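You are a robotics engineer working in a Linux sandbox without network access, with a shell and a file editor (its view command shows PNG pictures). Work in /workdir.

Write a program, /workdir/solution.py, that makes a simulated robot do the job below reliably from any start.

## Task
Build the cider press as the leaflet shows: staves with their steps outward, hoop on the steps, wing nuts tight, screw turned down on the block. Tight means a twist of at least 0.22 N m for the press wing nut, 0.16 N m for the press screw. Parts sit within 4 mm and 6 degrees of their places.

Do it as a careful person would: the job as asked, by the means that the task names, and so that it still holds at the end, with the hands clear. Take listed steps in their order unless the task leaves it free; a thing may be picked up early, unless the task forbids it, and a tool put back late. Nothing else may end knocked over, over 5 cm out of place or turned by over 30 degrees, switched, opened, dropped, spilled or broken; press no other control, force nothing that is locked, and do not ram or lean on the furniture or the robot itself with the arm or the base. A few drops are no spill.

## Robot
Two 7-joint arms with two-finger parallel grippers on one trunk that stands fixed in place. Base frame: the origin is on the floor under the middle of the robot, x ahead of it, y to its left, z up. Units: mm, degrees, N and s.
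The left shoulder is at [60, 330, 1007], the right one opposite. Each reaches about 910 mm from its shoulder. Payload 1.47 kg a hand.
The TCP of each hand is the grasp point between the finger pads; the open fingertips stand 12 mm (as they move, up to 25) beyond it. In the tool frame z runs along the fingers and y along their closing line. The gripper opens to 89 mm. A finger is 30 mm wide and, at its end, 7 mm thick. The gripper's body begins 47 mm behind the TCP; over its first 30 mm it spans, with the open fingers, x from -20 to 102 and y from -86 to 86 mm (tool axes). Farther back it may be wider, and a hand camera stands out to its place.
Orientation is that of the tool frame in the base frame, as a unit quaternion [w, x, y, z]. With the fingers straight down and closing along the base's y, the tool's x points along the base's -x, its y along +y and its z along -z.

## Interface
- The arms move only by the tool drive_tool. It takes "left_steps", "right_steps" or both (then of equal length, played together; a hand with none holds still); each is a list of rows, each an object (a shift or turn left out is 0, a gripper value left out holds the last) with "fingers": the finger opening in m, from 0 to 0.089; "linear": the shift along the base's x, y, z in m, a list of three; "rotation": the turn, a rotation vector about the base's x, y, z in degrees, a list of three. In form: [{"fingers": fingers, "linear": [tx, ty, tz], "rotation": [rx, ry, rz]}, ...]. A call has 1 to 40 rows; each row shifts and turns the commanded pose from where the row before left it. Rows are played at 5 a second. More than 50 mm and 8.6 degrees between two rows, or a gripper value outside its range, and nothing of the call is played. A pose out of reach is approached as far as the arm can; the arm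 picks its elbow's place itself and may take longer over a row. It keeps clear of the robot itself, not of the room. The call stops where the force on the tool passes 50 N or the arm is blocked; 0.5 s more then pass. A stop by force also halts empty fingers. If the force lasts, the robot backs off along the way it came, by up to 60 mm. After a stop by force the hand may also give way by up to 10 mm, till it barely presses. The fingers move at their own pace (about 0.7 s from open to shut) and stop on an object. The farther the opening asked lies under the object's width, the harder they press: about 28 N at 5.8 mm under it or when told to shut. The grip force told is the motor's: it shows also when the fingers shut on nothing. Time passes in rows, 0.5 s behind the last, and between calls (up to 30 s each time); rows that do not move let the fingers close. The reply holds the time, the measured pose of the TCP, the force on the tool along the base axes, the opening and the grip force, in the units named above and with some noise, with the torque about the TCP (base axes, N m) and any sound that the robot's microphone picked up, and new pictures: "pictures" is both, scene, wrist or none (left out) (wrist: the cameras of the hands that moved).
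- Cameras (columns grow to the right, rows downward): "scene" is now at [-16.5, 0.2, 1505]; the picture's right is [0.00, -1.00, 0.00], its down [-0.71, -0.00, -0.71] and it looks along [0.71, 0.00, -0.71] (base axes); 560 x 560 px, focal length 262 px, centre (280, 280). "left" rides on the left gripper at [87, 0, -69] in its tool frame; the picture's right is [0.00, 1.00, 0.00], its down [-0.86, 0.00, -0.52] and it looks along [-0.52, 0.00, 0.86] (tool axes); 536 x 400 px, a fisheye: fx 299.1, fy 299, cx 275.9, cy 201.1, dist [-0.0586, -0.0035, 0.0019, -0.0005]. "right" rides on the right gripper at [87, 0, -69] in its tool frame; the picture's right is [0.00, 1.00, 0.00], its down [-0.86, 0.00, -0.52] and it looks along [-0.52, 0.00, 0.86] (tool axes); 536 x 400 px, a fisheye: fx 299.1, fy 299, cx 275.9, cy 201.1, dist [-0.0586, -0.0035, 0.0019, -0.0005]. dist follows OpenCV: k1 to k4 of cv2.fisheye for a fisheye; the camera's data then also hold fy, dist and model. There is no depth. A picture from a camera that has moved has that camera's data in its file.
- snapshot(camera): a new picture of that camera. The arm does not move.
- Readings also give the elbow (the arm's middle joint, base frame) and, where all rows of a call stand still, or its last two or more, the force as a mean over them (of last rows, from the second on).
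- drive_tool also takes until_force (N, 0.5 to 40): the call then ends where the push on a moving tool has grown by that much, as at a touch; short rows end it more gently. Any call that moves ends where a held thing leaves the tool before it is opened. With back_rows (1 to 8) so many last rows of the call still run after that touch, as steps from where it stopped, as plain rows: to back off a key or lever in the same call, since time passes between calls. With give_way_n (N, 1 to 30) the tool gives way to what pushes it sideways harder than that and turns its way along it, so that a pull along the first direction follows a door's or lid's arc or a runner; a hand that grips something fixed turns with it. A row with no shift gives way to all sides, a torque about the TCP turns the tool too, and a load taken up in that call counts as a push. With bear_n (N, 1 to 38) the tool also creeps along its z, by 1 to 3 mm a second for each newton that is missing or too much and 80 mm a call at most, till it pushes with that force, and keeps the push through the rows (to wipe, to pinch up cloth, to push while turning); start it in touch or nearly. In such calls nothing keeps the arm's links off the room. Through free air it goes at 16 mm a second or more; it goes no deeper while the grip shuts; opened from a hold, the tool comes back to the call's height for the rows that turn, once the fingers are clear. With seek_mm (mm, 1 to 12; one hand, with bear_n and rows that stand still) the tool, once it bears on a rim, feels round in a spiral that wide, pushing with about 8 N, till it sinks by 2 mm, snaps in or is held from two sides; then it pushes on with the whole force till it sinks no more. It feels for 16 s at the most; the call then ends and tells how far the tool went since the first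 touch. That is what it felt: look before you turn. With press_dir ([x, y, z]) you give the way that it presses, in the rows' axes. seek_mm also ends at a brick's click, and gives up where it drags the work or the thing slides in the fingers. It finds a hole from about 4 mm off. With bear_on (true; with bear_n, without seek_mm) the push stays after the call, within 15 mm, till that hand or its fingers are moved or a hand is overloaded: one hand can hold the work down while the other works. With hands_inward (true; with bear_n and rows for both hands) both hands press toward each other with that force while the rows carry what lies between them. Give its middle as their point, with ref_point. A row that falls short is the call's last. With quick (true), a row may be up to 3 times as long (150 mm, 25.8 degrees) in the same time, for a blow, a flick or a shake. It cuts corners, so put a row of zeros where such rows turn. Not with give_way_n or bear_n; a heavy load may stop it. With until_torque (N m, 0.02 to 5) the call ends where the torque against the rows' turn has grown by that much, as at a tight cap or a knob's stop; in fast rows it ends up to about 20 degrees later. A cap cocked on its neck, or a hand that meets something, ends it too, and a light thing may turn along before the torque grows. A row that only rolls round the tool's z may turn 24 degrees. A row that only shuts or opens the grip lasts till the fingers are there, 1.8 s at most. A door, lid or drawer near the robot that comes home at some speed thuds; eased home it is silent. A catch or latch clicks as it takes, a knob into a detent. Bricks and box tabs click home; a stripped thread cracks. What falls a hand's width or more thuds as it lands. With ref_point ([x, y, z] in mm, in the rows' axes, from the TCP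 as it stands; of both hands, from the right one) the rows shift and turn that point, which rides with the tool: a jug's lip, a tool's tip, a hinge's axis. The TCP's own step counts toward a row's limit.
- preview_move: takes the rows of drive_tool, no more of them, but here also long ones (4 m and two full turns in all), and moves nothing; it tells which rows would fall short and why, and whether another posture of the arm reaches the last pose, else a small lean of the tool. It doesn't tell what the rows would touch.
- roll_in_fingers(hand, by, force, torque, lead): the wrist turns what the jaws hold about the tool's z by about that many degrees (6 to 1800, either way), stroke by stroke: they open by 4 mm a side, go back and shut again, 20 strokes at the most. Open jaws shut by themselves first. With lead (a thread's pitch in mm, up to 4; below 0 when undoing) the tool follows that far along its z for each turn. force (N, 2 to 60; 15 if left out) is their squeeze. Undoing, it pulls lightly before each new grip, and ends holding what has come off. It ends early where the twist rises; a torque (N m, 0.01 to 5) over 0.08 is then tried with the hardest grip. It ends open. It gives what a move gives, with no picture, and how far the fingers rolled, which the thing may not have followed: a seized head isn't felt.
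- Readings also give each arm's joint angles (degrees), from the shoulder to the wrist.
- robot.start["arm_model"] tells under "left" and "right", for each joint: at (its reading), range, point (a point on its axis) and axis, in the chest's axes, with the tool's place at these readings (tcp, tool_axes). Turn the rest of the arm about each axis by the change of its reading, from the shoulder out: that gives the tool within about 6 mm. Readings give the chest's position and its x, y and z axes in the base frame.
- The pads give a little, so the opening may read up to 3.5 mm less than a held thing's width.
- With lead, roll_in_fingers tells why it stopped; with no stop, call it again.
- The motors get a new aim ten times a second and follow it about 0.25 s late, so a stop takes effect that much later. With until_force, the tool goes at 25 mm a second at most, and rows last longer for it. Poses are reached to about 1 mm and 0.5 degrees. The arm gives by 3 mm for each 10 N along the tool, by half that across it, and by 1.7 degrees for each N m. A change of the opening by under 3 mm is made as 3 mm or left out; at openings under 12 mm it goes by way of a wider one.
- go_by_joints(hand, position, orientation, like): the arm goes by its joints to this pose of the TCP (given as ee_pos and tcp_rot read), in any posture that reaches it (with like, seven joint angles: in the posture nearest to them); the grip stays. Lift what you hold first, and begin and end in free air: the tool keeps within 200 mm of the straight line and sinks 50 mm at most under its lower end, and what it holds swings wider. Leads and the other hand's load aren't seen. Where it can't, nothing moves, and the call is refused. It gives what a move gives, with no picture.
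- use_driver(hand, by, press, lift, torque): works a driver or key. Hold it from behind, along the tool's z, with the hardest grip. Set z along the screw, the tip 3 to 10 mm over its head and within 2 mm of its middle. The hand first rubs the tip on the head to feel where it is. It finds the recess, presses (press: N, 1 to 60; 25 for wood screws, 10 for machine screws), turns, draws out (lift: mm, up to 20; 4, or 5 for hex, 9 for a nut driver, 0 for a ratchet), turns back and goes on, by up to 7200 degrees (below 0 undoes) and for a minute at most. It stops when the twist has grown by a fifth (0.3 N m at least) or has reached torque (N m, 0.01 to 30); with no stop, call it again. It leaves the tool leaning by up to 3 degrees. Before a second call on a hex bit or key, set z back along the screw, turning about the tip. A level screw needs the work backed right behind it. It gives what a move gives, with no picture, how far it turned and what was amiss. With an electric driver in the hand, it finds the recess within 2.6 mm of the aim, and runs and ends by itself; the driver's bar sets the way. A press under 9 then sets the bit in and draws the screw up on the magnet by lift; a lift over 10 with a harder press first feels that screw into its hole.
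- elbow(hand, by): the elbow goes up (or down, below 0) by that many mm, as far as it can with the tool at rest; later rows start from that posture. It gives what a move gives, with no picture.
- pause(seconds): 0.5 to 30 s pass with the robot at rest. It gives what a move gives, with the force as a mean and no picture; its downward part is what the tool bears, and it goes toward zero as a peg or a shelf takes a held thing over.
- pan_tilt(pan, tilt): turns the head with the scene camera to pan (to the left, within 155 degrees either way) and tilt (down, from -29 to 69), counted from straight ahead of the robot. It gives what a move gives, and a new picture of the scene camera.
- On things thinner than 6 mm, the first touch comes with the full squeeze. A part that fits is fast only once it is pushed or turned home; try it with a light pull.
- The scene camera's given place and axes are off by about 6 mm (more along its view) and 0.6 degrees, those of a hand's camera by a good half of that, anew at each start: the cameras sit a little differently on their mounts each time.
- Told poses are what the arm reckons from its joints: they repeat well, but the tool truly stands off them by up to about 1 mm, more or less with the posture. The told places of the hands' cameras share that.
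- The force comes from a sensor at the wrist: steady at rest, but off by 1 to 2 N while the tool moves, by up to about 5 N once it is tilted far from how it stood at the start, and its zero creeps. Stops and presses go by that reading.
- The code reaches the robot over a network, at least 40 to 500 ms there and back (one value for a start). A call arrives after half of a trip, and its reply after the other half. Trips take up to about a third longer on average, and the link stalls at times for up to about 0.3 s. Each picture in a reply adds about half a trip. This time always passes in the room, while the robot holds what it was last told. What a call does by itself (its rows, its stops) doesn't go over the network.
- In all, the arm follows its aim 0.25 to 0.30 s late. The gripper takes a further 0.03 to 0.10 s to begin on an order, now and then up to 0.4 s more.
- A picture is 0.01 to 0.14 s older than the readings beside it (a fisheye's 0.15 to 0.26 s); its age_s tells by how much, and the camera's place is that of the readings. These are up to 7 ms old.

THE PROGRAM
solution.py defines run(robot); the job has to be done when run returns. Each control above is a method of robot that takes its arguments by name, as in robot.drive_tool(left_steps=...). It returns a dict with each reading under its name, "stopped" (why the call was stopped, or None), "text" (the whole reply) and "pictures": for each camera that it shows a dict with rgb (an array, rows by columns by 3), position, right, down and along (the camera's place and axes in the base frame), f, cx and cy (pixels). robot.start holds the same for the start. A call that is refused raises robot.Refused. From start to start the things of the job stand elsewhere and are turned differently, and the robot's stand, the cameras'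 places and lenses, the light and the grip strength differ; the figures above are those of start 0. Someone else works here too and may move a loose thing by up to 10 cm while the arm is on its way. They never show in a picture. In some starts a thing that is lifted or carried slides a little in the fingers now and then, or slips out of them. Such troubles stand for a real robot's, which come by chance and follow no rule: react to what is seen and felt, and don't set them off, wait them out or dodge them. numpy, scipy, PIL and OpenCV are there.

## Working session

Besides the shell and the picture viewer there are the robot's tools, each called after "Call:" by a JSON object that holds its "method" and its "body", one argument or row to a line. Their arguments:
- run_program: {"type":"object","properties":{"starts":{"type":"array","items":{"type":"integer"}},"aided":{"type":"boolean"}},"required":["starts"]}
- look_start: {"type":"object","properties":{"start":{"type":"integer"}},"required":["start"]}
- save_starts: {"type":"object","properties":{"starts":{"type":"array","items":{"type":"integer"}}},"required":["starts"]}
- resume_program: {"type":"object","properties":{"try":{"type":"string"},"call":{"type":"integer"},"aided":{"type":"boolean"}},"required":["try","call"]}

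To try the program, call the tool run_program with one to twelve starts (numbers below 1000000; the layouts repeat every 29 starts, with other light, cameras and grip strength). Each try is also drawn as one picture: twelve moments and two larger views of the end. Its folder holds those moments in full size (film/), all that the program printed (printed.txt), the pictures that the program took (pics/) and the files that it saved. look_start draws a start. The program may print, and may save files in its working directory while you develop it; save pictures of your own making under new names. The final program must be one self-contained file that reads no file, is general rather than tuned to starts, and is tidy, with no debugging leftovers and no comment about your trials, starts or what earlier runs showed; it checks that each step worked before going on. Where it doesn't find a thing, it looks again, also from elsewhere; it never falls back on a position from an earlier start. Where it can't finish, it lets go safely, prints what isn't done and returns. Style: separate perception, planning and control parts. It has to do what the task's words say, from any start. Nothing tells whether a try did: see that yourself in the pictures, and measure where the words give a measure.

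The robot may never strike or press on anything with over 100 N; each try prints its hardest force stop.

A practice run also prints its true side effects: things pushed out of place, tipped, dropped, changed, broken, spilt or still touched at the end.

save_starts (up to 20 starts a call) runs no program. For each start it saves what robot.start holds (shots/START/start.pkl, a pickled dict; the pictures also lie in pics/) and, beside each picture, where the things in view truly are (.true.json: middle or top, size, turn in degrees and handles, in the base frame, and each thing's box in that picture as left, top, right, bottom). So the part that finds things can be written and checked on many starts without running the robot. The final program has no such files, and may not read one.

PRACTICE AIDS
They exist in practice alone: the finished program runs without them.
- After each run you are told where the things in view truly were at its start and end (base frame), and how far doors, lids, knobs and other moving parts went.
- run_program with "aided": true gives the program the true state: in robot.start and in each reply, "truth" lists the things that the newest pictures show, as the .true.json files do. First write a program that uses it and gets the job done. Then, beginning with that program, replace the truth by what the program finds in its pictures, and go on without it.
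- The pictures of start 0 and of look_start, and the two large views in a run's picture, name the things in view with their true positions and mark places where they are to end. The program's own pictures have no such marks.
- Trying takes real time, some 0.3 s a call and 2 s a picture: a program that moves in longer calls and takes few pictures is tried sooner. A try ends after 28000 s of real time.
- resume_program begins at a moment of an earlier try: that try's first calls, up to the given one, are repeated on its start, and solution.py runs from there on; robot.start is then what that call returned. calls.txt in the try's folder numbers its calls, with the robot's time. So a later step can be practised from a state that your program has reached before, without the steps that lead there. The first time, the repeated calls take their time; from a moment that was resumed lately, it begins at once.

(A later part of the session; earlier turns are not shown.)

```bash
cd /workdir; cat src/h_control.py src/i_lookout.py src/k_fork.py
```

```text
# ======================================================================================
# Control: the arms
# ======================================================================================

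HOME_JOINTS = [0, -10, 0, 90, 0, 100, 0]
SLIDE = 12.0        # so far a load may have slid down in the fingers unseen


class Dropped(Trouble):
    """The held thing left the fingers."""


class NoWay(Trouble):
    """There is no free way to a pose."""


class Arm:
    def __init__(self, robot, side):
        self.robot, self.side = robot, side
        self.sign = 1 if side == 'left' else -1
        self.home = shift(480, 400 * self.sign, 1100) @ aimed(0, 20)
        self.mount, self.camera_places = Mount(), []
        self.load = self.grip = None        # the thing in the fingers, and how it was taken
        self.held = self.taken = None       # its pose in the tool frame: as last seen, and as last known for sure
        self.note(robot.start)

    def note(self, reply):
        self.reply = reply
        w, x, y, z = self.read('tcp_rot')
        self.pose = shift(*self.read('ee_pos'))
        self.pose[:3, :3] = Rotation.from_quat([x, y, z, w]).as_matrix()
        if self.load:
            self.load.pose = self.pose @ self.held

    def call(self, control, **arguments):
        try:
            return getattr(self.robot, control)(**arguments)
        except self.robot.Refused as refusal:
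            raise Trouble(f'the robot refused {control}: {refusal}') from refusal

    def read(self, name):
        return np.array(self.reply[f'{self.side}_{name}'], float)

    @property
    def opening(self):
        return float(self.read('grip_width'))

    @property
    def state(self):
        return state_of(self.side, self.pose, self.sign * self.read('joint angles')[6])

    @property
    def is_home(self):
        return np.linalg.norm(self.pose[:3, 3] - self.home[:3, 3]) < 10

    def body(self):
        """The hand with its load and the room for that to slide, in the tool frame."""
        hand = whole_hand(round(self.opening))
        if not self.load:
            return hand
        slid = moved(self.held, -SLIDE * self.pose[2, :3])
        return Shape(*hand.pieces, *self.load.shape.placed(self.held), *self.load.shape.placed(slid))

    def rows(self, poses):
        poses = [self.pose, *poses]
        return [{'linear': ((b[:3, 3] - a[:3, 3]) / 1000).tolist(), 'rotation': turn_between(a, b).tolist()}
                for a, b in zip(poses, poses[1:])]

    def play(self, rows, look=False, **options):
        """Plays rows, and tells whether they ran to their end."""
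        for k in range(0, len(rows), 40):
            wish = {'pictures': 'wrist'} if look and k + 40 >= len(rows) else {}
            self.note(self.call('drive_tool', **{f'{self.side}_steps': rows[k:k + 40]}, **wish, **options))
            if self.load and ('left the tool' in (self.reply['stopped'] or '') or self.opening < min(self.grip.width / 3, 2)):
                raise Dropped(f'the {KINDS[self.load.shape].name} slipped out of the fingers')
            if self.reply['stopped']:
                return False
        return True

    def reaches(self, poses):
        try:
            return 'every row is in reach' in self.call('preview_move', **{f'{self.side}_steps': self.rows(poses)})
        except Trouble:
            return False

    def follow(self, poses):
        """Moves through free air."""
        if not self.play(self.rows(poses)):
            raise Trouble(f'the {self.side} arm was held up on its way')
        if np.linalg.norm(self.pose[:3, 3] - poses[-1][:3, 3]) > 6 or np.linalg.norm(turn_between(self.pose, poses[-1])) > 3:
            raise Trouble(f'the {self.side} arm fell short')

    def line(self, goal, step):
        count = int(max(np.linalg.norm(goal[:3, 3] - self.pose[:3, 3]) / step,
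                        np.linalg.norm(turn_between(self.pose, goal)) / min(step / 2, 8))) + 1
        return [blend(self.pose, goal, (k + 1) / count) for k in range(count)]

    def slide(self, goal, step=12.0):
        """A short, straight move."""
        self.follow(self.line(goal, step))

    def feel(self, goal, force=5.0, step=4.0):
        """A slow, straight move that ends at a touch; tells whether the way was free."""
        return self.play(self.rows(self.line(goal, step)), until_force=force)

    def raised(self, most):
        """The pose drawn up by so much, or by less where the arm cannot stretch that far."""
        poses = [withdrawn(self.pose, rise) if not self.load else moved(self.pose, rise * UP) for rise in np.linspace(most, most / 2, 4)]
        return next((pose for pose in poses if stretch(self.side, pose) < FULL_STRETCH), poses[-1])

    def set_fingers(self, opening):
        self.play([{'fingers': min(opening, FULL_OPENING) / 1000}])

    def rest(self):
        """Stands still for a moment, which gives steady readings of force and torque."""
        self.play([{}] * 2)

    def go_home(self):
        """Takes up the home pose by the joints, which also gives the elbow its best place."""
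        x, y, z, w = Rotation.from_matrix(self.home[:3, :3]).as_quat().tolist()
        self.note(self.call('go_by_joints', hand=self.side, position=self.home[:3, 3].tolist(),
                            orientation=[w, x, y, z], like=HOME_JOINTS))

    def look(self):
        """A picture by the hand's camera, taken at rest."""
        self.play([{}] * 2, look=True)
        picture = Picture(self.reply['pictures'][self.side], self.mount, self.opening)
        if self.mount.table is None:
            self.camera_places.append(inverse(self.pose) @ picture.told)
            places = np.array(self.camera_places)
            self.mount.told = shift(*places[:, :3, 3].mean(0))
            self.mount.told[:3, :3] = Rotation.from_matrix(places[:, :3, :3]).mean().as_matrix()
        self.pose = picture.tool
        return picture


class Rig:
    """Both arms and the bench that they share; one arm waits at home while the other works."""

    def __init__(self, robot):
        self.arms = {side: Arm(robot, side) for side in SHOULDERS}
        self.bench = None
        self.dice = np.random.default_rng(0)

    def route(self, arm, goal):
        """Takes a hand and its load to a pose by a free way; a load keeps back from the table's edge."""
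        for limit in ((WELL_IN, 0.7), (WELL_IN, 0), (560, 0), (480, 0)) if arm.load else ((520, 0), (450, 0), (400, 0)):
            router = Router(self.bench, arm.side, arm.body(), [arm.load], arm.state, state_of(arm.side, goal), *limit)
            way = router.way(self.dice)
            if way and arm.reaches(waypoints(way)):
                return arm.follow(router.poses(way))
        raise NoWay(f'the {arm.side} arm has no free way')

    def go(self, arm, goal, opening=None):
        self.park(but=arm)
        if opening is not None and abs(opening - arm.opening) > 2:
            arm.set_fingers(opening)
        self.route(arm, goal)

    def park(self, but=None):
        for arm in self.arms.values():
            if arm is not but and not arm.is_home:
                self.route(arm, arm.home)
                arm.go_home()


# ======================================================================================
# Control: looking round
# ======================================================================================

TABLE_HEIGHT = 740.0        # roughly; the pictures give it exactly
TALLEST_PART = 140.0
SUPPLIES = [LEAFLET, FULL_RACK, FULL_RACK, HOOP, BLOCK, BEAM, COLLAR, COLLAR, NUT, NUT, FULL_STAND]

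# Views of the left hand as (point, distance, direction, tilt); those of the right are their mirror images.
TABLE_VIEWS = [((640, 400, 0), 390, 10, 31), ((850, 330, 0), 390, 0, 42), ((590, 60, 0), 390, -30, 31)]
PRESS_VIEWS = [((0, -10, TRAY), 345, 15, 60), ((0, -10, TRAY), 340, -25, 45), ((0, -10, TRAY), 380, -60, 55)]


class Lookout:
    """Moves the hands' cameras about and keeps the bench up to date."""

    def __init__(self, rig):
        self.rig = rig

    def poses(self, arm, views, origin, scatter):
        """The tool's poses for a list of views; with a scatter they differ from time to time."""
        for point, distance, direction, tilt in views:
            x, y, turn = self.rig.dice.uniform(-1, 1, 3) * scatter
            yield view_of(origin + np.multiply(point, (1, arm.sign, 1)) + (x, y, 0), distance, arm.sign * direction + turn / 2, tilt)

    def sweep(self, scatter):
        """Pictures from both hands, which stay high over a table of which nothing is known yet."""
        pictures = []
        for arm in self.rig.arms.values():
            arm.go_home()
            arm.set_fingers(FULL_OPENING)
        for arm in self.rig.arms.values():
            for pose in self.poses(arm, TABLE_VIEWS, TABLE_HEIGHT * UP, scatter):
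                arm.slide(pose, 45)
                pictures.append(arm.look())
            arm.slide(arm.home, 45)
        return pictures

    def survey(self, scatter):
        """Finds the press, calibrates the hands' cameras on it and finds the parts."""
        pictures = self.sweep(scatter)
        learn_table_colour(pictures, TABLE_HEIGHT)
        press = find_press(pictures, TABLE_HEIGHT)
        if press is None:
            raise Trouble('the press was not found')
        self.rig.bench = Bench(press, [])
        self.rig.bench.height += TALLEST_PART
        try:
            pictures += self.visit([(side, pose) for side, arm in self.rig.arms.items()
                                    for pose in self.poses(arm, PRESS_VIEWS, press[:3, 3], scatter)])
        finally:
            self.rig.park()
        press = calibrate(pictures, press)
        if press is None:
            raise Trouble('the cameras could not be calibrated')
        bench = self.rig.bench = Bench(press, SUPPLIES)
        bench.take_stock(pictures, bench.lost)
        bench.palettes = learn_palettes(bench.charts(pictures))

    def visit(self, views):
        """Pictures from those of the (side, pose) views that can be reached."""
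        pictures = []
        for side, pose in sorted(views, key=lambda view: self.rig.arms[view[0]].is_home):
            arm = self.rig.arms[side]
            if self.rig.bench.room(whole_hand(round(FULL_OPENING)), pose) > 15 and strain(side, pose) < np.inf:
                with contextlib.suppress(NoWay):
                    self.rig.go(arm, pose, FULL_OPENING)
                    pictures.append(arm.look())
        if not pictures:
            raise Trouble('no view could be reached')
        return pictures

    def look_round(self, scatter):
        bench = self.rig.bench
        return self.visit([(side, pose) for side, arm in self.rig.arms.items()
                           for views, origin in ((TABLE_VIEWS, bench.height * UP), (PRESS_VIEWS, bench.press.pose[:3, 3]))
                           for pose in self.poses(arm, views, origin, scatter)])

    def seek(self, group, pictures, hunches):
        """Has a close look at the places where a lost part may lie, and tells whether it was found."""
        bench, shape = self.rig.bench, group[0].shape
        for hunch in hunches:
            middle, close = carry(hunch, shape.middle), []
            with contextlib.suppress(Trouble):
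                close = self.visit(close_views(bench, middle, 170 + shape.size, self.rig.dice.uniform(-15, 15)))
            wide = sorted(pictures, key=lambda picture: np.linalg.norm(picture.project(middle) - picture.centre))
            seen = bench.pin_down(close + wide[:max(0, 4 - len(close))], shape, hunch)
            if seen:
                bench.restore(group, seen.pose)
                return True
        return False

    def review(self, scatter):
        """Looks the whole table over, follows what has moved and searches for what is lost."""
        bench, pictures = self.rig.bench, self.look_round(scatter)
        for thing in [thing for thing in bench.things[1:] if thing.shape not in KINDS]:
            bench.check(pictures, bench.group(thing))
        bench.take_stock(pictures, [group for group in bench.lost if group[0].shape not in KINDS])
        for thing in [thing for thing in bench.things if thing.shape in KINDS]:
            bench.check(pictures, [thing])
        for thing in [thing for thing in bench.things if thing.doubtful or thing in bench.strays()]:
            bench.lose([thing])
        for group in [group for group in bench.lost if group[0].shape in KINDS]:
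            if not (bench.on_press(group[0]) and self.seek(group, pictures, [group[0].pose])):
                self.seek(group, pictures, bench.hunches(pictures, group[0])[:3])


# ======================================================================================
# Control: turning nuts and the screw home
# ======================================================================================

class Thread:
    """A part that is turned home with the two fingers as a fork round its wings or bar.

    run: how far it goes down from its seat; tight: the twist that the task asks for, N m.
    The fork's tips stand `level` over the part's underside, `gap` apart, and leave the part's way
    for the stroke back by opening to `wide` and rising by `hop`.
    """

    def __init__(self, pitch, run, tight, level, gap, wide, hop, tilt, ahead):
        self.pitch, self.run, self.tight = pitch, run, tight
        self.level, self.gap, self.wide, self.hop, self.tilt, self.ahead = level, gap, wide, hop, tilt, ahead


THREADS = {NUT: Thread(pitch=1.5, run=9, tight=0.22, level=9.5, gap=21, wide=52, hop=0, tilt=16, ahead=1),
           SCREW: Thread(pitch=2.5, run=11.5, tight=0.16, level=84, gap=29, wide=89, hop=21, tilt=26, ahead=4)}


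class Fork:
    """Turns one part that sits at the start of its thread, half a turn at a stroke."""
    FIRST, LAST = -80.0, 100.0      # the roll of the hand at the ends of a stroke
    CLEAR = 40.0                    # so far up the fork is free of the part

    def __init__(self, rig, thing, place):
        self.rig, self.thing, self.thread = rig, thing, THREADS[thing.shape]
        self.axis, self.end = place[:3, 3] * (1, 1, 0), place[2, 3] - self.thread.run
        self.arm = rig.arms['left' if self.axis[1] > rig.bench.press.pose[1, 3] + 50 else 'right']
        self.direction = bearing(self.arm.side, self.axis)

    @property
    def level(self):
        return self.thing.pose[2, 3]

    def pose(self, roll, rise=0.0):
        thread = self.thread
        point = self.axis + (max(self.level, self.end) + thread.level + rise) * UP + thread.ahead * toward(self.direction)
        return moved(aimed(self.direction, thread.tilt) @ spin(z=roll) @ shift(z=-fingertip(thread.gap)), point)

    @property
    def roll(self):
        return 10 + wrap(heading(inverse(self.pose(10)) @ self.arm.pose))

    def roll_to(self, stop, step, **options):
        """Rolls the hand, and tells whether it got there; a part that runs on ahead of the fork does not stop it."""
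        for _ in range(8):
            count = int(abs(stop - self.roll) / step) + 1
            if self.arm.play([{'rotation': (self.arm.pose[:3, 2] * (stop - self.roll) / count).tolist()}] * count, **options):
                return True
            if 'left the tool' not in self.arm.reply['stopped']:
                break
        return False

    def twist(self):
        """The torque on the tool about the thread."""
        self.arm.rest()
        lever = (self.arm.pose[:3, 3] - self.axis) / 1000
        return self.arm.read('wrist_torque')[2] + np.cross(lever, self.arm.read('contact_force'))[2]

    def sight(self):
        """Looks how the part is turned, and whether it is about as far down as the strokes should have brought it."""
        picture, thing = self.arm.look(), self.thing
        guesses = [shift(*self.axis[:2], level) @ spin(z=turn) for turn in range(0, 180, 20)
                   for level in np.linspace(self.end, self.end + self.thread.run, 3)]
        seen = max((Sighting([picture], thing.shape, guess, (0.5, 0.5, 1.5, 0.1, 0.1, 6), self.rig.bench.blockers(thing))
                    for guess in guesses), key=lambda seen: seen.quality)
        if seen.quality < SURE:
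            raise Trouble(f'the {KINDS[thing.shape].name} is not on its thread')
        level = np.clip(max(self.level, self.end), seen.pose[2, 3] - 3, seen.pose[2, 3] + 3)
        thing.pose = shift(*self.axis[:2], level) @ spin(z=heading(seen.pose))

    def stroke(self, idle):
        """Turns the part as far as the wrist goes; tells whether it ran freely."""
        start = self.roll
        for _ in range(3):
            free = self.roll_to(self.LAST, 7, until_torque=0.12)
            if free or self.twist() - idle > 0.07:
                break
        turn = self.roll - start
        self.thing.pose = self.thing.pose @ shift(z=-turn / 360 * self.thread.pitch) @ spin(z=-turn)
        return free

    def run_down(self):
        """Strokes till the part no longer runs freely; gives the twist reading of the idle hand."""
        arm, thread = self.arm, self.thread
        for _ in range(int(2 * thread.run / thread.pitch) + 8):
            arm.slide(self.pose(self.roll), 8)
            arm.set_fingers(thread.gap)
            idle = self.twist()
            if not self.stroke(idle):
                break
            self.release(thread.hop)
            self.roll_to(self.FIRST, 23)
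        return idle

    def release(self, rise):
        self.arm.set_fingers(self.thread.wide)
        if rise:
            self.arm.slide(self.pose(self.roll, rise), 8)

    def tighten(self, idle):
        """Turns on in small steps to well over the twist asked for; gives the twist that was reached."""
        most = self.twist()
        for _ in range(30):
            if most - idle > 2.2 * self.thread.tight or self.roll > self.LAST + 35:
                break
            if not self.roll_to(self.roll + 2, 3) or abs(self.arm.opening - self.thread.gap) > 12:
                break
            most = max(most, self.twist())
        self.roll_to(self.roll - 10, 3)
        return most - self.twist()

    def screw_home(self):
        """Tells whether the part ended tight and all the way down."""
        self.rig.go(self.arm, self.pose(10, self.CLEAR), self.thread.wide)
        self.sight()
        self.rig.go(self.arm, self.pose(10 + wrap(self.direction - heading(self.thing.pose) - 10, 180), self.CLEAR))
        twist = self.tighten(self.run_down())
        self.release(self.CLEAR)
        self.sight()
        return twist > 1.6 * self.thread.tight and self.level < self.end + 3
```

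```bash
cd /workdir; ls runs/030*19* | head -30; ls runs | tail -8; cat dev/g.sh dev/l.sh; cat dev/dbg.py
```

```text
calls.txt
film
film.png
hang.txt
log.txt
pics
printed.txt
r0292_hunches_HOOP_2.pkl
r0292_pin_down_HOOP_1.pkl
r0310_pin_down_HOOP_3.pkl
r0310_pin_down_HOOP_3_0.jpg
r0310_pin_down_HOOP_3_1.jpg
r0310_pin_down_HOOP_3_2.jpg
r0310_pin_down_HOOP_3_3.jpg
r0310_pin_down_HOOP_3_4.jpg
r0416_hunches_BLOCK_5.pkl
r0416_pin_down_BLOCK_4.pkl
r0434_pin_down_BLOCK_6.pkl
r0434_pin_down_BLOCK_6_0.jpg
r0434_pin_down_BLOCK_6_1.jpg
r0434_pin_down_BLOCK_6_2.jpg
r0434_pin_down_BLOCK_6_3.jpg
r0434_pin_down_BLOCK_6_4.jpg
r0541_pin_down_BEAM_7.pkl
r0541_pin_down_BEAM_7_0.jpg
r0541_pin_down_BEAM_7_1.jpg
r0541_pin_down_BEAM_7_2.jpg
r0541_pin_down_BEAM_7_3.jpg
r0541_pin_down_BEAM_7_4.jpg
r0662_hunches_SCREW_8.pkl
029_start8
029_start9
030_start0
030_start1
030_start19
030_start6
030_start7
030_start9
#!/bin/bash
# g.sh run pattern : filtered log
grep -E "${2:-==|!!|take |hunches|pin_down|lose|restore|set_down|put_away|reviewed}" /workdir/runs/$1/log.txt | grep -v 'take ->' | sed -e 's/  */ /g' -e 's/\[ /[/g' -e 's/^ //' -e 's/array//g' | cut -c1-${W:-170}
#!/bin/bash
# l.sh run from [to] : log lines by call number
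awk -v a=$2 -v b=${3:-99999} '$1>=a && $1<=b' /workdir/runs/$1/log.txt | sed -e 's/ err \[.*//' -e 's/  */ /g' -e 's/\[ /[/g' -e 's/ \[\]$//' -e 's/^ //' | cut -c1-${W:-170}


# ---------------- development wrapper ----------------
import pickle, time, traceback, base64, zlib
np.set_printoptions(suppress=True, precision=1, linewidth=200)
NAMES = {v: k for k, v in list(globals().items()) if isinstance(v, Shape)}
LOG = open('log.txt', 'w'); T0 = time.time(); ST = {'n': 0, 't': 0, 'pic': 0, 'k': 0}
def log(*a): print('%4d %5.0f' % (ST['n'], ST['t']), *a, file=LOG, flush=True)
class Proxy:
    def __init__(s, r): s.r = r; s.start = r.start; s.Refused = r.Refused
    def __getattr__(s, name):
        f = getattr(s.r, name)
        def g(**k):
            ST['n'] += 1; out = f(**k); ST['t'] = out.get('time', ST['t']); ST['truth'] = out.get('truth') or ST.get('truth'); ST.setdefault('alltruth', []).append(out.get('truth')) if out.get('truth') else 0
            extra = [l for l in out['text'].split('\n') if not l.startswith(('left_', 'right_', 'time', 'chest', 'head', 'every row', 'truth', 'left joints', 'right joints'))]
            if name == 'drive_tool' and (extra or 'until_force' in k or ST.get('fork')):
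                h = 'left' if 'left_steps' in k else 'right'
                log('    >', h[0], np.array(out[h + '_ee_pos']), 'F', out[h + '_contact_force'], 'M', out[h + '_wrist_torque'], 'w', out[h + '_grip_width'], [e[:12] + e[28:75] if e.startswith('stopped') else e[:120] for e in extra])
            elif extra: log('    >', name, [e[:200] for e in extra])
            return out
        return g
def six(P, Q): return np.r_[P[:3, 3] - Q[:3, 3], turn_between(Q, P)]
def overlay(picture, shape, pose, blockers, name):
    o = Outline(picture, shape, pose, picture.hand() + blockers); L = inverse(picture.pose) @ pose
    im = cv2.resize(picture.raw[:, :, ::-1], None, fx=2, fy=2, interpolation=cv2.INTER_CUBIC)
    if len(o.points) > 3:
        o.match(L, 2); good = (np.abs(o.misses(L)) < .9) & (o.strength > .3)
        for p, g in zip(o.project(L)[0], good): cv2.circle(im, tuple(int(v) for v in np.rint(((p + .5) * 2 - .5) * 8)), 7, (255, 255, 0) if g else (255, 0, 255), -1, cv2.LINE_AA, 3)
    cv2.imwrite(name + '.jpg', im)
_pi = Picture.__init__
def pi(s, data, *a):
    _pi(s, data, *a); s.raw = np.asarray(data['rgb']); s.data = data; s.n = ST['n']
Picture.__init__ = pi
_sd = Picture.steadied
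def sd(s, o, *more):
    p = _sd(s, o, *more); p.other = o.data; return p
Picture.steadied = sd
def truth_of(arm):
    ts = ST.get('truth') or []; ts = ts['things'] if isinstance(ts, dict) else ts; m = arm.load.middle
    t = min(ts, key=lambda t: np.linalg.norm(m - t.get('centre', [0, 0, 0])), default=None)
    return ('est-true', m - t['centre'], 'tilt %.1f/%s' % (lean(arm.load.pose), t.get('tilt'))) if t and 'centre' in t and np.linalg.norm(m - t['centre']) < 40 else ()
_si = Sighting.__init__
def si(s, pictures, shape, guess, spread, blockers, axes=None):
    _si(s, pictures, shape, guess, spread, blockers, axes); d = six(s.pose, guess); A = np.eye(3) if axes is None else axes[:3, :3]; d = np.r_[d[:3] @ A, d[3:] @ A]
    if ST.get("quiet"): return
    if True: log('   see', NAMES.get(shape, '?'), len(pictures), 'd', d, 's%.2f a%.2f n%d' % (s.support, s.agreement, s.count), *(('at', carry(s.pose, shape.middle), 'lean%.0f' % lean(s.pose)) if len(pictures) > 1 else ()))
    if len(pictures) == 1 and not OPT.get('lean'):
        p = pictures[0]; ST['k'] += 1; name = 'o%04d_%s_%d' % (p.n, NAMES.get(shape, 'x'), ST['k'])
        if shape is PRESS and s.support > .5: return
        overlay(p, shape, s.pose, blockers, name)
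        pickle.dump(dict(data=p.data, other=getattr(p, 'other', None), pieces=None if shape in NAMES else [(type(q).__name__, vars(q)) for q in shape.pieces], opening=p.opening, mount=vars(p.mount), shape=NAMES.get(shape), guess=guess, spread=spread, blockers=[(NAMES.get(a), b) for a, b in blockers], axes=axes, pose=s.pose), open(name + '.pkl', 'wb'))
Sighting.__init__ = si
def wrapm(cls, name, before=None, after=None):
    f = getattr(cls, name)
    def g(s, *a, **k):
        if before: log(name, *before(s, *a))
        try: out = f(s, *a, **k)
        except Trouble as e: log('!!', name, repr(e)); raise
        if after: log(' ' + name, '->', *after(s, out, *a))
        return out
    setattr(cls, name, g)
def desc(m):
    a, z = m.thing.pose @ m.grip.pose, m.seat.pose @ m.grip.pose
    return (m.kind.name, m.side, m.thing.middle, 'lean%.0f' % lean(m.thing.pose), 'to', m.seat.pose[:3, 3], 'e%d h%.0f>%.0f tilt%.0f>%.0f w%d drop%.0f st%.0f/%.0f' % (m.seat.entry, state_of(m.side, a)[3], state_of(m.side, z)[3], np.degrees(np.arcsin(a[2, 0])), np.degrees(np.arcsin(z[2, 0])), m.grip.width, m.drop, stretch(m.side, a), stretch(m.side, moved(z, (m.seat.entry + HOVER) * UP))), 'real %.0f' % (time.time() - T0))
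wrapm(Handler, 'take', lambda s, m: desc(m), lambda s, o, m: ('w', s.rig.arms[m.side].opening, 'q', s.rig.arms[m.side].read('joint angles').round()))
wrapm(Handler, 'check_load', None, lambda s, o, arm, *a: ('held', (inverse(arm.grip.pose) - arm.held)[:3, 3], *truth_of(arm)))
wrapm(Handler, 'enter', None, lambda s, o, arm, m, seat, *a: (o, 'h%.1f' % s.height(arm, seat)))
wrapm(Handler, 'lower', None, lambda s, o, arm, m, seat, *a: ('h%.1f' % s.height(arm, seat),))
wrapm(Handler, 'set_down', None, lambda s, o, m: (six(m.thing.pose, m.seat.pose),))
wrapm(Handler, 'put_away', lambda s, *a: ())
wrapm(Handler, 'can_make', None, lambda s, o, m: (o,) if o or isinstance(m, Push) else (o, *desc(m)))
wrapm(Handler, 'push', lambda s, p: (p.side, p.thing.middle, state_of(p.side, p.start).round(), state_of(p.side, p.end).round()))
wrapm(Fork, 'screw_home', None, lambda s, o, *a: (o,))
_ti = Fork.tighten
def ti(s, idle):
    ST['fork'] = 1; log('   idle %.2f roll %.0f' % (idle, s.roll))
    try: return _ti(s, idle)
    finally: ST['fork'] = 0
Fork.tighten = ti
wrapm(Fork, 'tighten', None, lambda s, o, *a: ('%.3f' % o,))
_sg = Fork.sight
def sg(s):
    ST['quiet'] = 1
    before = s.level
    try: _sg(s)
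    finally: ST['quiet'] = 0
    log(' sight level %.1f > %.1f (end %.1f) heading %.0f' % (before, s.level, s.end, heading(s.thing.pose)))
Fork.sight = sg
wrapm(Bench, 'lose', lambda s, g: (NAMES[g[0].shape], g[0].middle))
wrapm(Bench, 'restore', lambda s, g, p: (NAMES[g[0].shape], carry(p, g[0].shape.middle), 'lean%.0f' % lean(p)))
def pack(b): return dict(things=[(NAMES[t.shape], t.pose, t.fitted, b.things.index(t.holder) if t.holder else None) for t in b.things], lost=[[(NAMES[t.shape], t.pose) for t in g] for g in b.lost], palettes={NAMES.get(k): np.float16(v * 100) for k, v in b.palettes.items()})
def dump(name, **d): open(name, 'wb').write(zlib.compress(pickle.dumps(d)))
def keep(name):
    f = getattr(Bench, name)
    def g(b, pictures, what, *a):
        shape = getattr(what, 'shape', what); t = time.time(); ST['k'] += 1; base = 'r%04d_%s_%s_%d' % (ST['n'], name, NAMES[shape], ST['k'])
        dump(base + '.pkl', bench=pack(b), shape=NAMES[shape], args=a or (what.pose,), truth=ST.get('alltruth'), pics=[dict(data=p.data, opening=p.opening, mount=vars(p.mount)) for p in pictures])
        ST['quiet'] = 1; out = f(b, pictures, what, *a); ST['quiet'] = 0; log(' ' + name, NAMES[shape], [carry(p, shape.middle).round() for p in out[:4]] if name == 'hunches' else out and (carry(out.pose, shape.middle), 'lean%.0f s%.2f q%.2f' % (lean(out.pose), out.support, out.quality)), '%.0fs' % (time.time() - t))
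        if name == 'pin_down' and out:
            for k, p in enumerate(pictures): overlay(p, shape, out.pose, b.blockers(), base + '_%d' % k)
        return out
    setattr(Bench, name, g)
keep('hunches'); keep('pin_down')
def save(job): dump('state%04d.pkl' % ST['n'], n=ST['n'], bench=pack(job.rig.bench), tight=[s.tight for s in job.steps], mounts={h: vars(a.mount) for h, a in job.rig.arms.items()})
_adv = Job.advance
def adv(s, step):
    k = ST['step'] = OPT.get('only', range(20))[s.steps.index(step)]; save(s); log('== step', k, NAMES[step.shape], 'real %.0f' % (time.time() - T0))
    if k >= OPT.get('last', 99): raise SystemExit
    cnt = ST.setdefault('cnt', collections.Counter()); cnt[k] += 1
    if step.thing and OPT.get('nofork'): step.tight = True; return
    if cnt[k] > OPT.get('skip', 99):
        ST.setdefault('notes', []).append('SKIP%d' % k); log('== SKIP'); step.thing = Thing(step.shape, step.place); step.thing.fitted = step.tight = True; return
    return _adv(s, step)
Job.advance = adv
_rev = Job.review
def rev(s, *a):
    if OPT.get('nofork') and all(x.done for x in s.steps): return
    if not any(x.load for x in s.rig.arms.values()): save(s)
    log('== review', 'real %.0f' % (time.time() - T0)); ST['alltruth'] = []; _rev(s, *a); log(' reviewed; lost', [NAMES[g[0].shape] for g in s.rig.bench.lost])
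Job.review = rev
_note = Job.note
def note(s, t): log('!! TROUBLE', repr(t)); ST.setdefault('notes', []).append('%s:%s' % (ST.get('step'), str(t)[4:34])); _note(s, t)
Job.note = note
_print = print
def print(*a, **k):
    if 'file' in k or not str(a[0]).startswith('setback'): _print(*a, **k)
if 'only' in OPT: LEAFLET_STEPS = [LEAFLET_STEPS[k] for k in OPT['only']]
MOST_TRIES = OPT.get('tries', MOST_TRIES)
_fol = Arm.follow
def fol(s, poses):
    k = OPT.get('drop', {}).get(ST.get('step'))
    if k is not None and s.load and np.linalg.norm(poses[-1][:2, 3] - s.pose[:2, 3]) > 60:
        del OPT['drop'][ST['step']]; rows = s.rows(poses); k = min(k, len(rows) - 4); rows = rows[:k + 3]; rows[k]['fingers'] = (s.grip.width + 9) / 1000
        s.play(rows[-40:]); log('   injected drop'); raise Dropped('the injected drop')
    if s.load and len(poses) > 5: log('   carry', *[(p @ s.held)[:3, 3].round() for p in poses[::max(1, len(poses) // 5)]])
    return _fol(s, poses)
Arm.follow = fol
def unpack(d):
    G = globals(); b = Bench(d['things'][0][1], [])
    for n, p, f, h in d['things'][1:]: t = Thing(G[n], p); t.fitted = f; b.things.append(t)
    for t, (n, p, f, h) in zip(b.things, d['things']): t.holder = h and b.things[h]
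    for g in d['lost']:
        ts = [Thing(G[n], p) for n, p in g]; b.lost.append(ts)
        for t in ts[1:]: t.holder = ts[0]
    b.palettes = {k and G[k]: np.float64(v) / 100 for k, v in d['palettes'].items()}
    return b
_run = run
def run(robot):
    if 'state' in OPT:
        st = pickle.loads(zlib.decompress(base64.b64decode(OPT['state']))); ST['n'] = st['n']
        def survey(lk, scatter):
            lk.rig.bench = unpack(st['bench'])
            for h, a in lk.rig.arms.items(): vars(a.mount).update(st['mounts'][h])
        Lookout.survey = survey; _beg = Job.begin
        def beg(job, *a):
            _beg(job, *a); b = job.rig.bench
            for t in b.things: t.fitted = False
            for s_, t in zip(job.steps, st['tight']): s_.update(b); s_.tight = t
            if b.lost or OPT.get('review'): raise Trouble('the resumed state')
        Job.begin = beg
    try: _run(Proxy(robot))
    except SystemExit: print('stopped')
    except Exception as e: traceback.print_exc(file=LOG); print('step', ST.get('step'), repr(e)[:200])
    print(ST.get('notes', [])[:12]); log('real %.0f' % (time.time() - T0)); LOG.close()
import faulthandler
faulthandler.dump_traceback_later(OPT.get('wall', 4200), exit=True, file=open('hang.txt', 'w'))
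```

```bash
cd /workdir; cat src/f_bench.py src/b_shapes.py
```

```text
# ======================================================================================
# Perception: what stands where
# ======================================================================================

STANDING = (4, 4, 0.01, 0.01, 0.01, 4)      # spread of a guess for a thing that stands on the table


class Trouble(Exception):
    """A step did not go as planned."""


class Thing:
    def __init__(self, shape, pose, holder=None):
        self.shape, self.pose, self.holder = shape, pose, holder
        self.fitted = self.doubtful = False
        self.mishaps = collections.Counter()        # how often each arm and grip has failed on it

    @property
    def middle(self):
        return carry(self.pose, self.shape.middle)


def joined(group):
    """The shape of things together, in the frame of the first."""
    if len(group) == 1:
        return group[0].shape
    back = inverse(group[0].pose)
    return Shape(*[piece for thing in group for piece in thing.shape.placed(back @ thing.pose)],
                 period=max(thing.shape.period for thing in group))


def relocate(group, pose):
    """Moves things together so that the first comes to a pose."""
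    change = pose @ inverse(group[0].pose)
    for thing in group:
        thing.pose = change @ thing.pose


class Bench:
    """The table and all that is known to be on it."""

    def __init__(self, press, supplies):
        self.press = Thing(PRESS, press)
        self.height = press[2, 3]
        self.things = [self.press]
        self.lost = []          # groups of things that are still to be found
        self.palettes = {}
        for shape in supplies:
            holder, contents = CONTENTS.get(shape, (shape, []))
            holder = Thing(holder, np.eye(4))
            self.lost.append([holder] + [Thing(part, at, holder) for part, at in contents])

    def loose(self, shape):
        return [thing for thing in self.things if thing.shape is shape and not thing.fitted]

    def on_press(self, thing):
        points = carry(inverse(self.press.pose) @ thing.pose, thing.shape.skin())
        return (np.abs(points[:, :2]) < PRESS.pieces[0].half[:2] - 5).all(1).any()

    def strays(self):
        """Loose parts that lie on the press."""
        return [thing for shape in KINDS for thing in self.loose(shape) if self.on_press(thing)]

    def group(self, thing):
        """The things that move as one with this: a holder and all that stands in it, the holder first."""
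        holder = thing.holder or thing
        return [holder] + [other for other in self.things if other.holder is holder]

    def lose(self, group):
        group[0].holder, group[0].fitted, group[0].doubtful = None, False, False
        self.things = [thing for thing in self.things if thing not in group]
        self.lost.append(group)

    def restore(self, group, pose):
        relocate(group, pose)
        self.lost.remove(group)
        self.things += group

    def blockers(self, *skip):
        return [(thing.shape, thing.pose) for thing in self.things if thing not in skip]

    def around(self, point, reach, skip=()):
        return [thing for thing in self.things
                if thing not in skip and np.linalg.norm(thing.middle - point) < reach + thing.shape.size]

    def apart(self, points, skip, far):
        """How far the points stay from the things, or `far` if that is less."""
        middle = (points.min(0) + points.max(0)) / 2
        for thing in self.around(middle, np.linalg.norm(points.max(0) - middle) + far, skip):
            far = thing.shape.gap(carry(inverse(thing.pose), points), far)
        return far

    def room(self, shape, pose, skip=(), far=50.0, step=7.0):
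        """How far a shape at a pose stays from the table and from the things."""
        points = carry(pose, shape.skin(step))
        return self.apart(points, skip, min(far, points[:, 2].min() - self.height))

    def fine_room(self, shape, pose, skip=(), far=12.0):
        """The same, exact enough for fingers that reach in between parts."""
        least = self.room(shape, pose, skip, far, 3.0)
        for thing in self.around(pose[:3, 3], 80, skip) if least > 0 else ():
            least = shape.gap(carry(inverse(pose) @ thing.pose, thing.shape.skin()), least)
        return least

    def standing(self, pictures, shape):
        """The best sighting of a further thing of this shape that stands on the table, or None."""
        blockers = self.blockers()
        guesses = proposals(pictures, shape, shift(z=self.height), WORK_AREA, blockers, 4 if shape.size > 90 else 2)
        sightings = [Sighting(pictures, shape, pose, STANDING, blockers) for _, pose in guesses]
        sightings = [seen for seen in sightings
                     if seen.quality > SURE and self.room(shape, seen.pose, far=0, step=4.0) > -2]
        return max(sightings, key=lambda seen: seen.quality, default=None)

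    def take_stock(self, pictures, groups):
        """Looks for lost things that stand on the table, large ones first."""
        for group in sorted(groups, key=lambda group: -joined(group).size):
            seen = self.standing(pictures, joined(group))
            if seen:
                self.restore(group, seen.pose)

    def check(self, pictures, group):
        """Follows a thing, with what it holds, as far as it has shifted, or counts it as lost."""
        thing = group[0]
        seen = Sighting(pictures, thing.shape, thing.pose, (1.5, 1.5, 0.3, 0.1, 0.1, 1.5), self.blockers(thing))
        if seen.count < 25:
            return
        if seen.quality < SURE / 2 or not (seen.sharp or thing.fitted):
            self.lose(group)
        elif not thing.fitted and np.linalg.norm(carry(seen.pose, thing.shape.middle) - thing.middle) > 1.5:
            relocate(group, seen.pose)

    def charts(self, pictures):
        return [Chart(picture, self.blockers(), self.height) for picture in pictures]

    def hunches(self, pictures, thing):
        """Poses in which a lost part may lie, well apart; those that fit well and lie near its last place come first."""
        (near, far), (right, left) = WORK_AREA
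        shape, poses = thing.shape, []
        traces = Traces(self.charts(pictures), self.palettes, shape, (near, right, self.height), (far, left, self.height + 290), 4.0)
        seen = self.standing(pictures, shape)
        guesses = [(worth - np.linalg.norm((carry(pose, shape.middle) - thing.middle)[:2]) / 800, pose)
                   for worth, pose in ([(1, seen.pose)] if seen else []) + traces.guesses() if worth > 0.15]
        for _, pose in sorted(guesses, key=lambda guess: -guess[0]):
            middle = carry(pose, shape.middle)
            if all(np.linalg.norm(carry(other, shape.middle) - middle) > 50 for other in poses) and self.room(shape, pose) < 22:
                poses.append(pose)
        return poses

    def berths(self, shape):
        """The places for a part in racks, stands and the press, turned in the ways that they allow."""
        turns = range(0, 180, 30) if shape in (NUT, SCREW) else (0, 180)
        return [thing.pose @ at @ spin(z=turn) for thing in self.things for part, at in BERTHS.get(thing.shape, [])
                for turn in turns if part is shape]

    def clashes(self, shape, pose):
        """Whether a shape at a pose would reach into something solid; a holder has holes where its parts go."""
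        points = carry(pose, shape.skin(4.0))
        holders = [thing for thing in self.things if thing.shape in BERTHS or thing.shape is BEAM]
        for part, at in [(part, thing.pose @ at) for thing in holders for part, at in BERTHS.get(thing.shape, [])]:
            points = points[part.distance(carry(inverse(at), points)) > 4.5]
        return self.room(shape, pose, holders, 0, 4.0) < -4 or (len(points) > 0 and self.apart(points, (), 0) < -4)

    def settled(self, shape, pose):
        """The pose raised or lowered a little to rest on what is under it; as it is, if nothing is near."""
        clear = [rise for rise in np.arange(-8, 8.1, 0.5) if self.room(shape, moved(pose, rise * UP), (), 1, 3.0) > -0.3]
        return moved(pose, clear[0] * UP) if clear and clear[0] > -8 else pose

    def pin_down(self, pictures, shape, hunch):
        """The best sighting of a lost part that lies any way round near a hunch, or None."""
        def sight(pose):
            return Sighting(pictures, shape, pose, (2, 2, 2, *turns), blockers, pose @ shift(*shape.middle))

        def likelihood(seen):
            return 0.02 * (lean(seen.pose) < 30) - 0.1 * (lean(seen.pose) > 125) - self.clashes(shape, seen.pose)

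        def view_by_view(seen):
            """The quality with each picture free to shift a little, as the arm's reckoning is not exact."""
            views = [Sighting([picture], shape, seen.pose, (0.8, 0.8, 0.8, 0.2, 0.2, 0.2), blockers) for picture in pictures]
            return seen.agreement * sum(view.support * view.count for view in views) / max(20, sum(view.count for view in views))

        middle, reach, blockers = carry(hunch, shape.middle), shape.size + 25, self.blockers()
        low = np.maximum(middle - reach, [-np.inf, -np.inf, self.height])
        traces = Traces(self.charts(pictures), self.palettes, shape, low, middle + reach, max(1.2, reach / 50))
        turns = np.minimum(10, 150 / np.maximum(np.roll(shape.extent, 1), np.roll(shape.extent, 2)))
        seen = max(map(sight, [hunch, *traces.variants(60)]), key=lambda seen: seen.quality + likelihood(seen))
        others = [sight(seen.pose @ flip @ shift(z=along * shape.size)) for flip in shape.flips() for along in (-0.11, 0, 0.11)]
        others += [Sighting(pictures, shape, pose, (0.7, 0.7, 0.5, 0.3, 0.3, 1 + 10 * (shape in (NUT, SCREW))), blockers)
                   for pose in self.berths(shape) if np.linalg.norm(carry(pose, shape.middle) - middle) < 30]
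        seen = max([seen, *others], key=lambda seen: (seen.quality + view_by_view(seen)) / 2 + likelihood(seen))
        if not seen.sharp or self.clashes(shape, seen.pose):
            return None
        level = shape.levelled(seen.pose)
        if np.linalg.norm(turn_between(level, seen.pose)) < 8:
            for pose, rise, share in ((level, 1, 0.95), (self.settled(shape, level), 0.1, 0.8)):
                flat = Sighting(pictures, shape, pose, (1, 1, rise, 0.01, 0.01, 2), blockers)
                seen = flat if flat.quality > share * seen.quality else seen
        return seen


def find_press(pictures, height):
    """The pose of the press with its long side across the robot's view, or None."""
    guesses = proposals(pictures, PRESS, shift(z=height), WORK_AREA, [], 2)
    seen = max((Sighting(pictures, PRESS, pose, (5, 5, 5, 0.01, 0.01, 3), []) for _, pose in guesses),
               key=lambda seen: seen.support)
    turn = heading(seen.pose)
    return seen.pose @ spin(z=wrap(turn, 180) - turn) if seen.support > 0.35 else None


# ======================================================================================
# Shapes: each part has its origin in the middle of its underside, with z up
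# ======================================================================================

def both(half):
    return -half, half


ROUND = 1       # the period of a shape that is alike all round
TRAY, SLOT_FLOOR, SLOT_RING = 40.0, 20.0, 70.0
POST_SPAN, SHOULDER, POST_TOP = 122.0, 190.0, 242.0
STAVE_HEIGHT, STEP_HEIGHT = 120.0, 96.0

PRESS = Shape(
    Box(both(99), both(144), (0, 19), 'red'),
    Tube(92, (19, TRAY - 0.1), None),
    Box((-119, -88), both(12.5), (20, 34), None),
    *[Box((62.35, 77.65), both(14.6), (TRAY - 0.2, TRAY), 'dark', spin(z=a)) for a in range(0, 360, 30)],
    *[Tube(radius, z, stuff, at=shift(y=side * POST_SPAN)) for side in (-1, 1)
      for radius, z, stuff in ((8.5, (19, SHOULDER), None), (5, (SHOULDER, POST_TOP), 'steel'))], period=180)
STAVE = Shape(Box(both(7), both(14), (0, STEP_HEIGHT), 'wood'),
              Box((-7, 1), both(14), (STEP_HEIGHT, STAVE_HEIGHT), 'wood'))
RACK = Shape(Box(both(68), both(54), (0, 20), 'wood'))
HOOP = Shape(Tube(77, (0, 22), 'dark', bore=73.6),
             Box(both(6.6), (76, 102), (1, 22), 'dark'), Box(both(6.6), (-102, -76), (1, 22), 'dark'), period=180)
BLOCK = Shape(Tube(59, (0, 16), 'wood'), Tube(18, (16, 126), 'wood'), Tube(13.8, (126, 130), 'steel'), period=ROUND)
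BEAM = Shape(Box(both(17.9), both(142), (0, 26), 'red'),
             Tube(12.9, (25.9, 26.1), 'brass', bore=6.9), Tube(6.9, (25.9, 26.1), 'dark'),
             *[Tube(5.8, (25.9, 26.1), 'dark', at=shift(y=side * POST_SPAN)) for side in (-1, 1)], period=180)
COLLAR = Shape(Tube(13, (0, 8), 'brass', bore=5.6), period=ROUND)
NUT = Shape(Tube(9, (0, 10), 'steel', bore=5.3),
            Box((8.8, 19), both(1.9), (4, 23.6), 'steel'), Box((-19, -8.8), both(1.9), (4, 23.6), 'steel'),
            period=180)
SCREW = Shape(Tube(5.9, (0, 87), 'steel'), Tube(10.9, (87, 105), 'dark'),
              Tube(6.4, both(35.7), 'dark', at=shift(z=96) @ spin(y=90)), period=180)
STAND = Shape(Tube(30, (0, 5.3), 'wood'), Tube(18, (5.3, 42), 'wood'), period=ROUND)
LEAFLET = Shape(Box((0, 2), both(210), (0, 301), 'print', spin(y=28.8)), Box((0, 191), both(210), (0, 2), 'print'))

IN_RACK = [(STAVE, shift(x, y, 6)) for x in (46, 0, -46) for y in (-26, 26)]
IN_STAND = [(SCREW, shift(z=9))]
FULL_RACK = Shape(*RACK.pieces, *[piece for shape, at in IN_RACK for piece in shape.placed(at)])
FULL_STAND = Shape(*STAND.pieces, *[piece for shape, at in IN_STAND for piece in shape.placed(at)], period=180)
CONTENTS = {FULL_RACK: (RACK, IN_RACK), FULL_STAND: (STAND, IN_STAND)}

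# The leaflet's steps: each part with its seat in the frame of the press.
LEAFLET_STEPS = ([(STAVE, spin(z=angle) @ shift(SLOT_RING, 0, SLOT_FLOOR))
                  for angle in (0, 30, 60, 90, 120, 150, -30, -60, -90, -120, -150, 180)]
                 + [(HOOP, shift(z=SLOT_FLOOR + STEP_HEIGHT)), (BLOCK, shift(z=TRAY)), (BEAM, shift(z=SHOULDER))]
                 + [(COLLAR, shift(0, side * POST_SPAN, 216)) for side in (1, -1)]
                 + [(NUT, shift(0, side * POST_SPAN, 233)) for side in (1, -1)] + [(SCREW, shift(z=184.5))])
BERTHS = {RACK: IN_RACK, STAND: IN_STAND, PRESS: LEAFLET_STEPS}


def fingertip(opening):
    """How far the fingertips stand beyond the TCP; they swing on links of 55 mm."""
    return np.sqrt(55 ** 2 - (opening / 2 - 9) ** 2) - 29.9


def gripper(opening):
    """The hand in the tool frame."""
    return gripper_in_whole_mm(round(opening))


@functools.lru_cache(maxsize=None)
def gripper_in_whole_mm(opening):
    gap, tip = opening / 2, fingertip(opening)
    pieces = [Box((-22, 28), both(44), (-95, -47), None), Box((-33, 36), both(15), (-155, -85), None),
              Box((-55, -26), both(17.5), (-118, -83), None), Box((28, 73), both(6), (-130, -90), None),
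              Tube(55, (-280, -155), None)]
    for side in (-1, 1):
        pieces += [Tube(27, (-85, -47), None, at=shift(2, side * 24)), Tube(35, (-155, -85), None, at=shift(1, side * 14)),
                   Box(both(15), (side * gap, side * (gap + 7)), (tip - 45, tip), 'dark'),
                   Box(both(15), (side * (gap + 2), side * (gap + 13)), (tip - 50, tip - 12), None),
                   Box(both(16), (side * (gap + 2), side * (gap + 30)), (tip - 72, tip - 40), None),
                   Box(both(9), (side * 20, side * (56 + gap * 0.67)), (-75, -34), None)]
    return Shape(*pieces)


def fingers(opening):
    """The ends of the two fingers, as the hand's camera sees them."""
    gap, tip = opening / 2, fingertip(opening)
    pieces = [Box(both(20), both(90), (-90, tip - 38), None)]
    for side in (-1, 1):
        pieces += [Box((-15, 13), (side * gap, side * (gap + 2)), (tip - 36, tip - 1.9), 'dark'),
                   Box(both(15), (side * (gap + 2), side * (gap + 7.5)), (tip - 15, tip - 2.2), 'dark'),
                   Box(both(15), (side * (gap + 2), side * (gap + 12)), (tip - 38, tip - 15), None)]
    return Shape(*pieces, plain=True)


@functools.lru_cache(maxsize=None)
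def whole_hand(opening):
    return Shape(*gripper(opening).pieces, Box((73, 105), both(15), (-95, -65), None))
```

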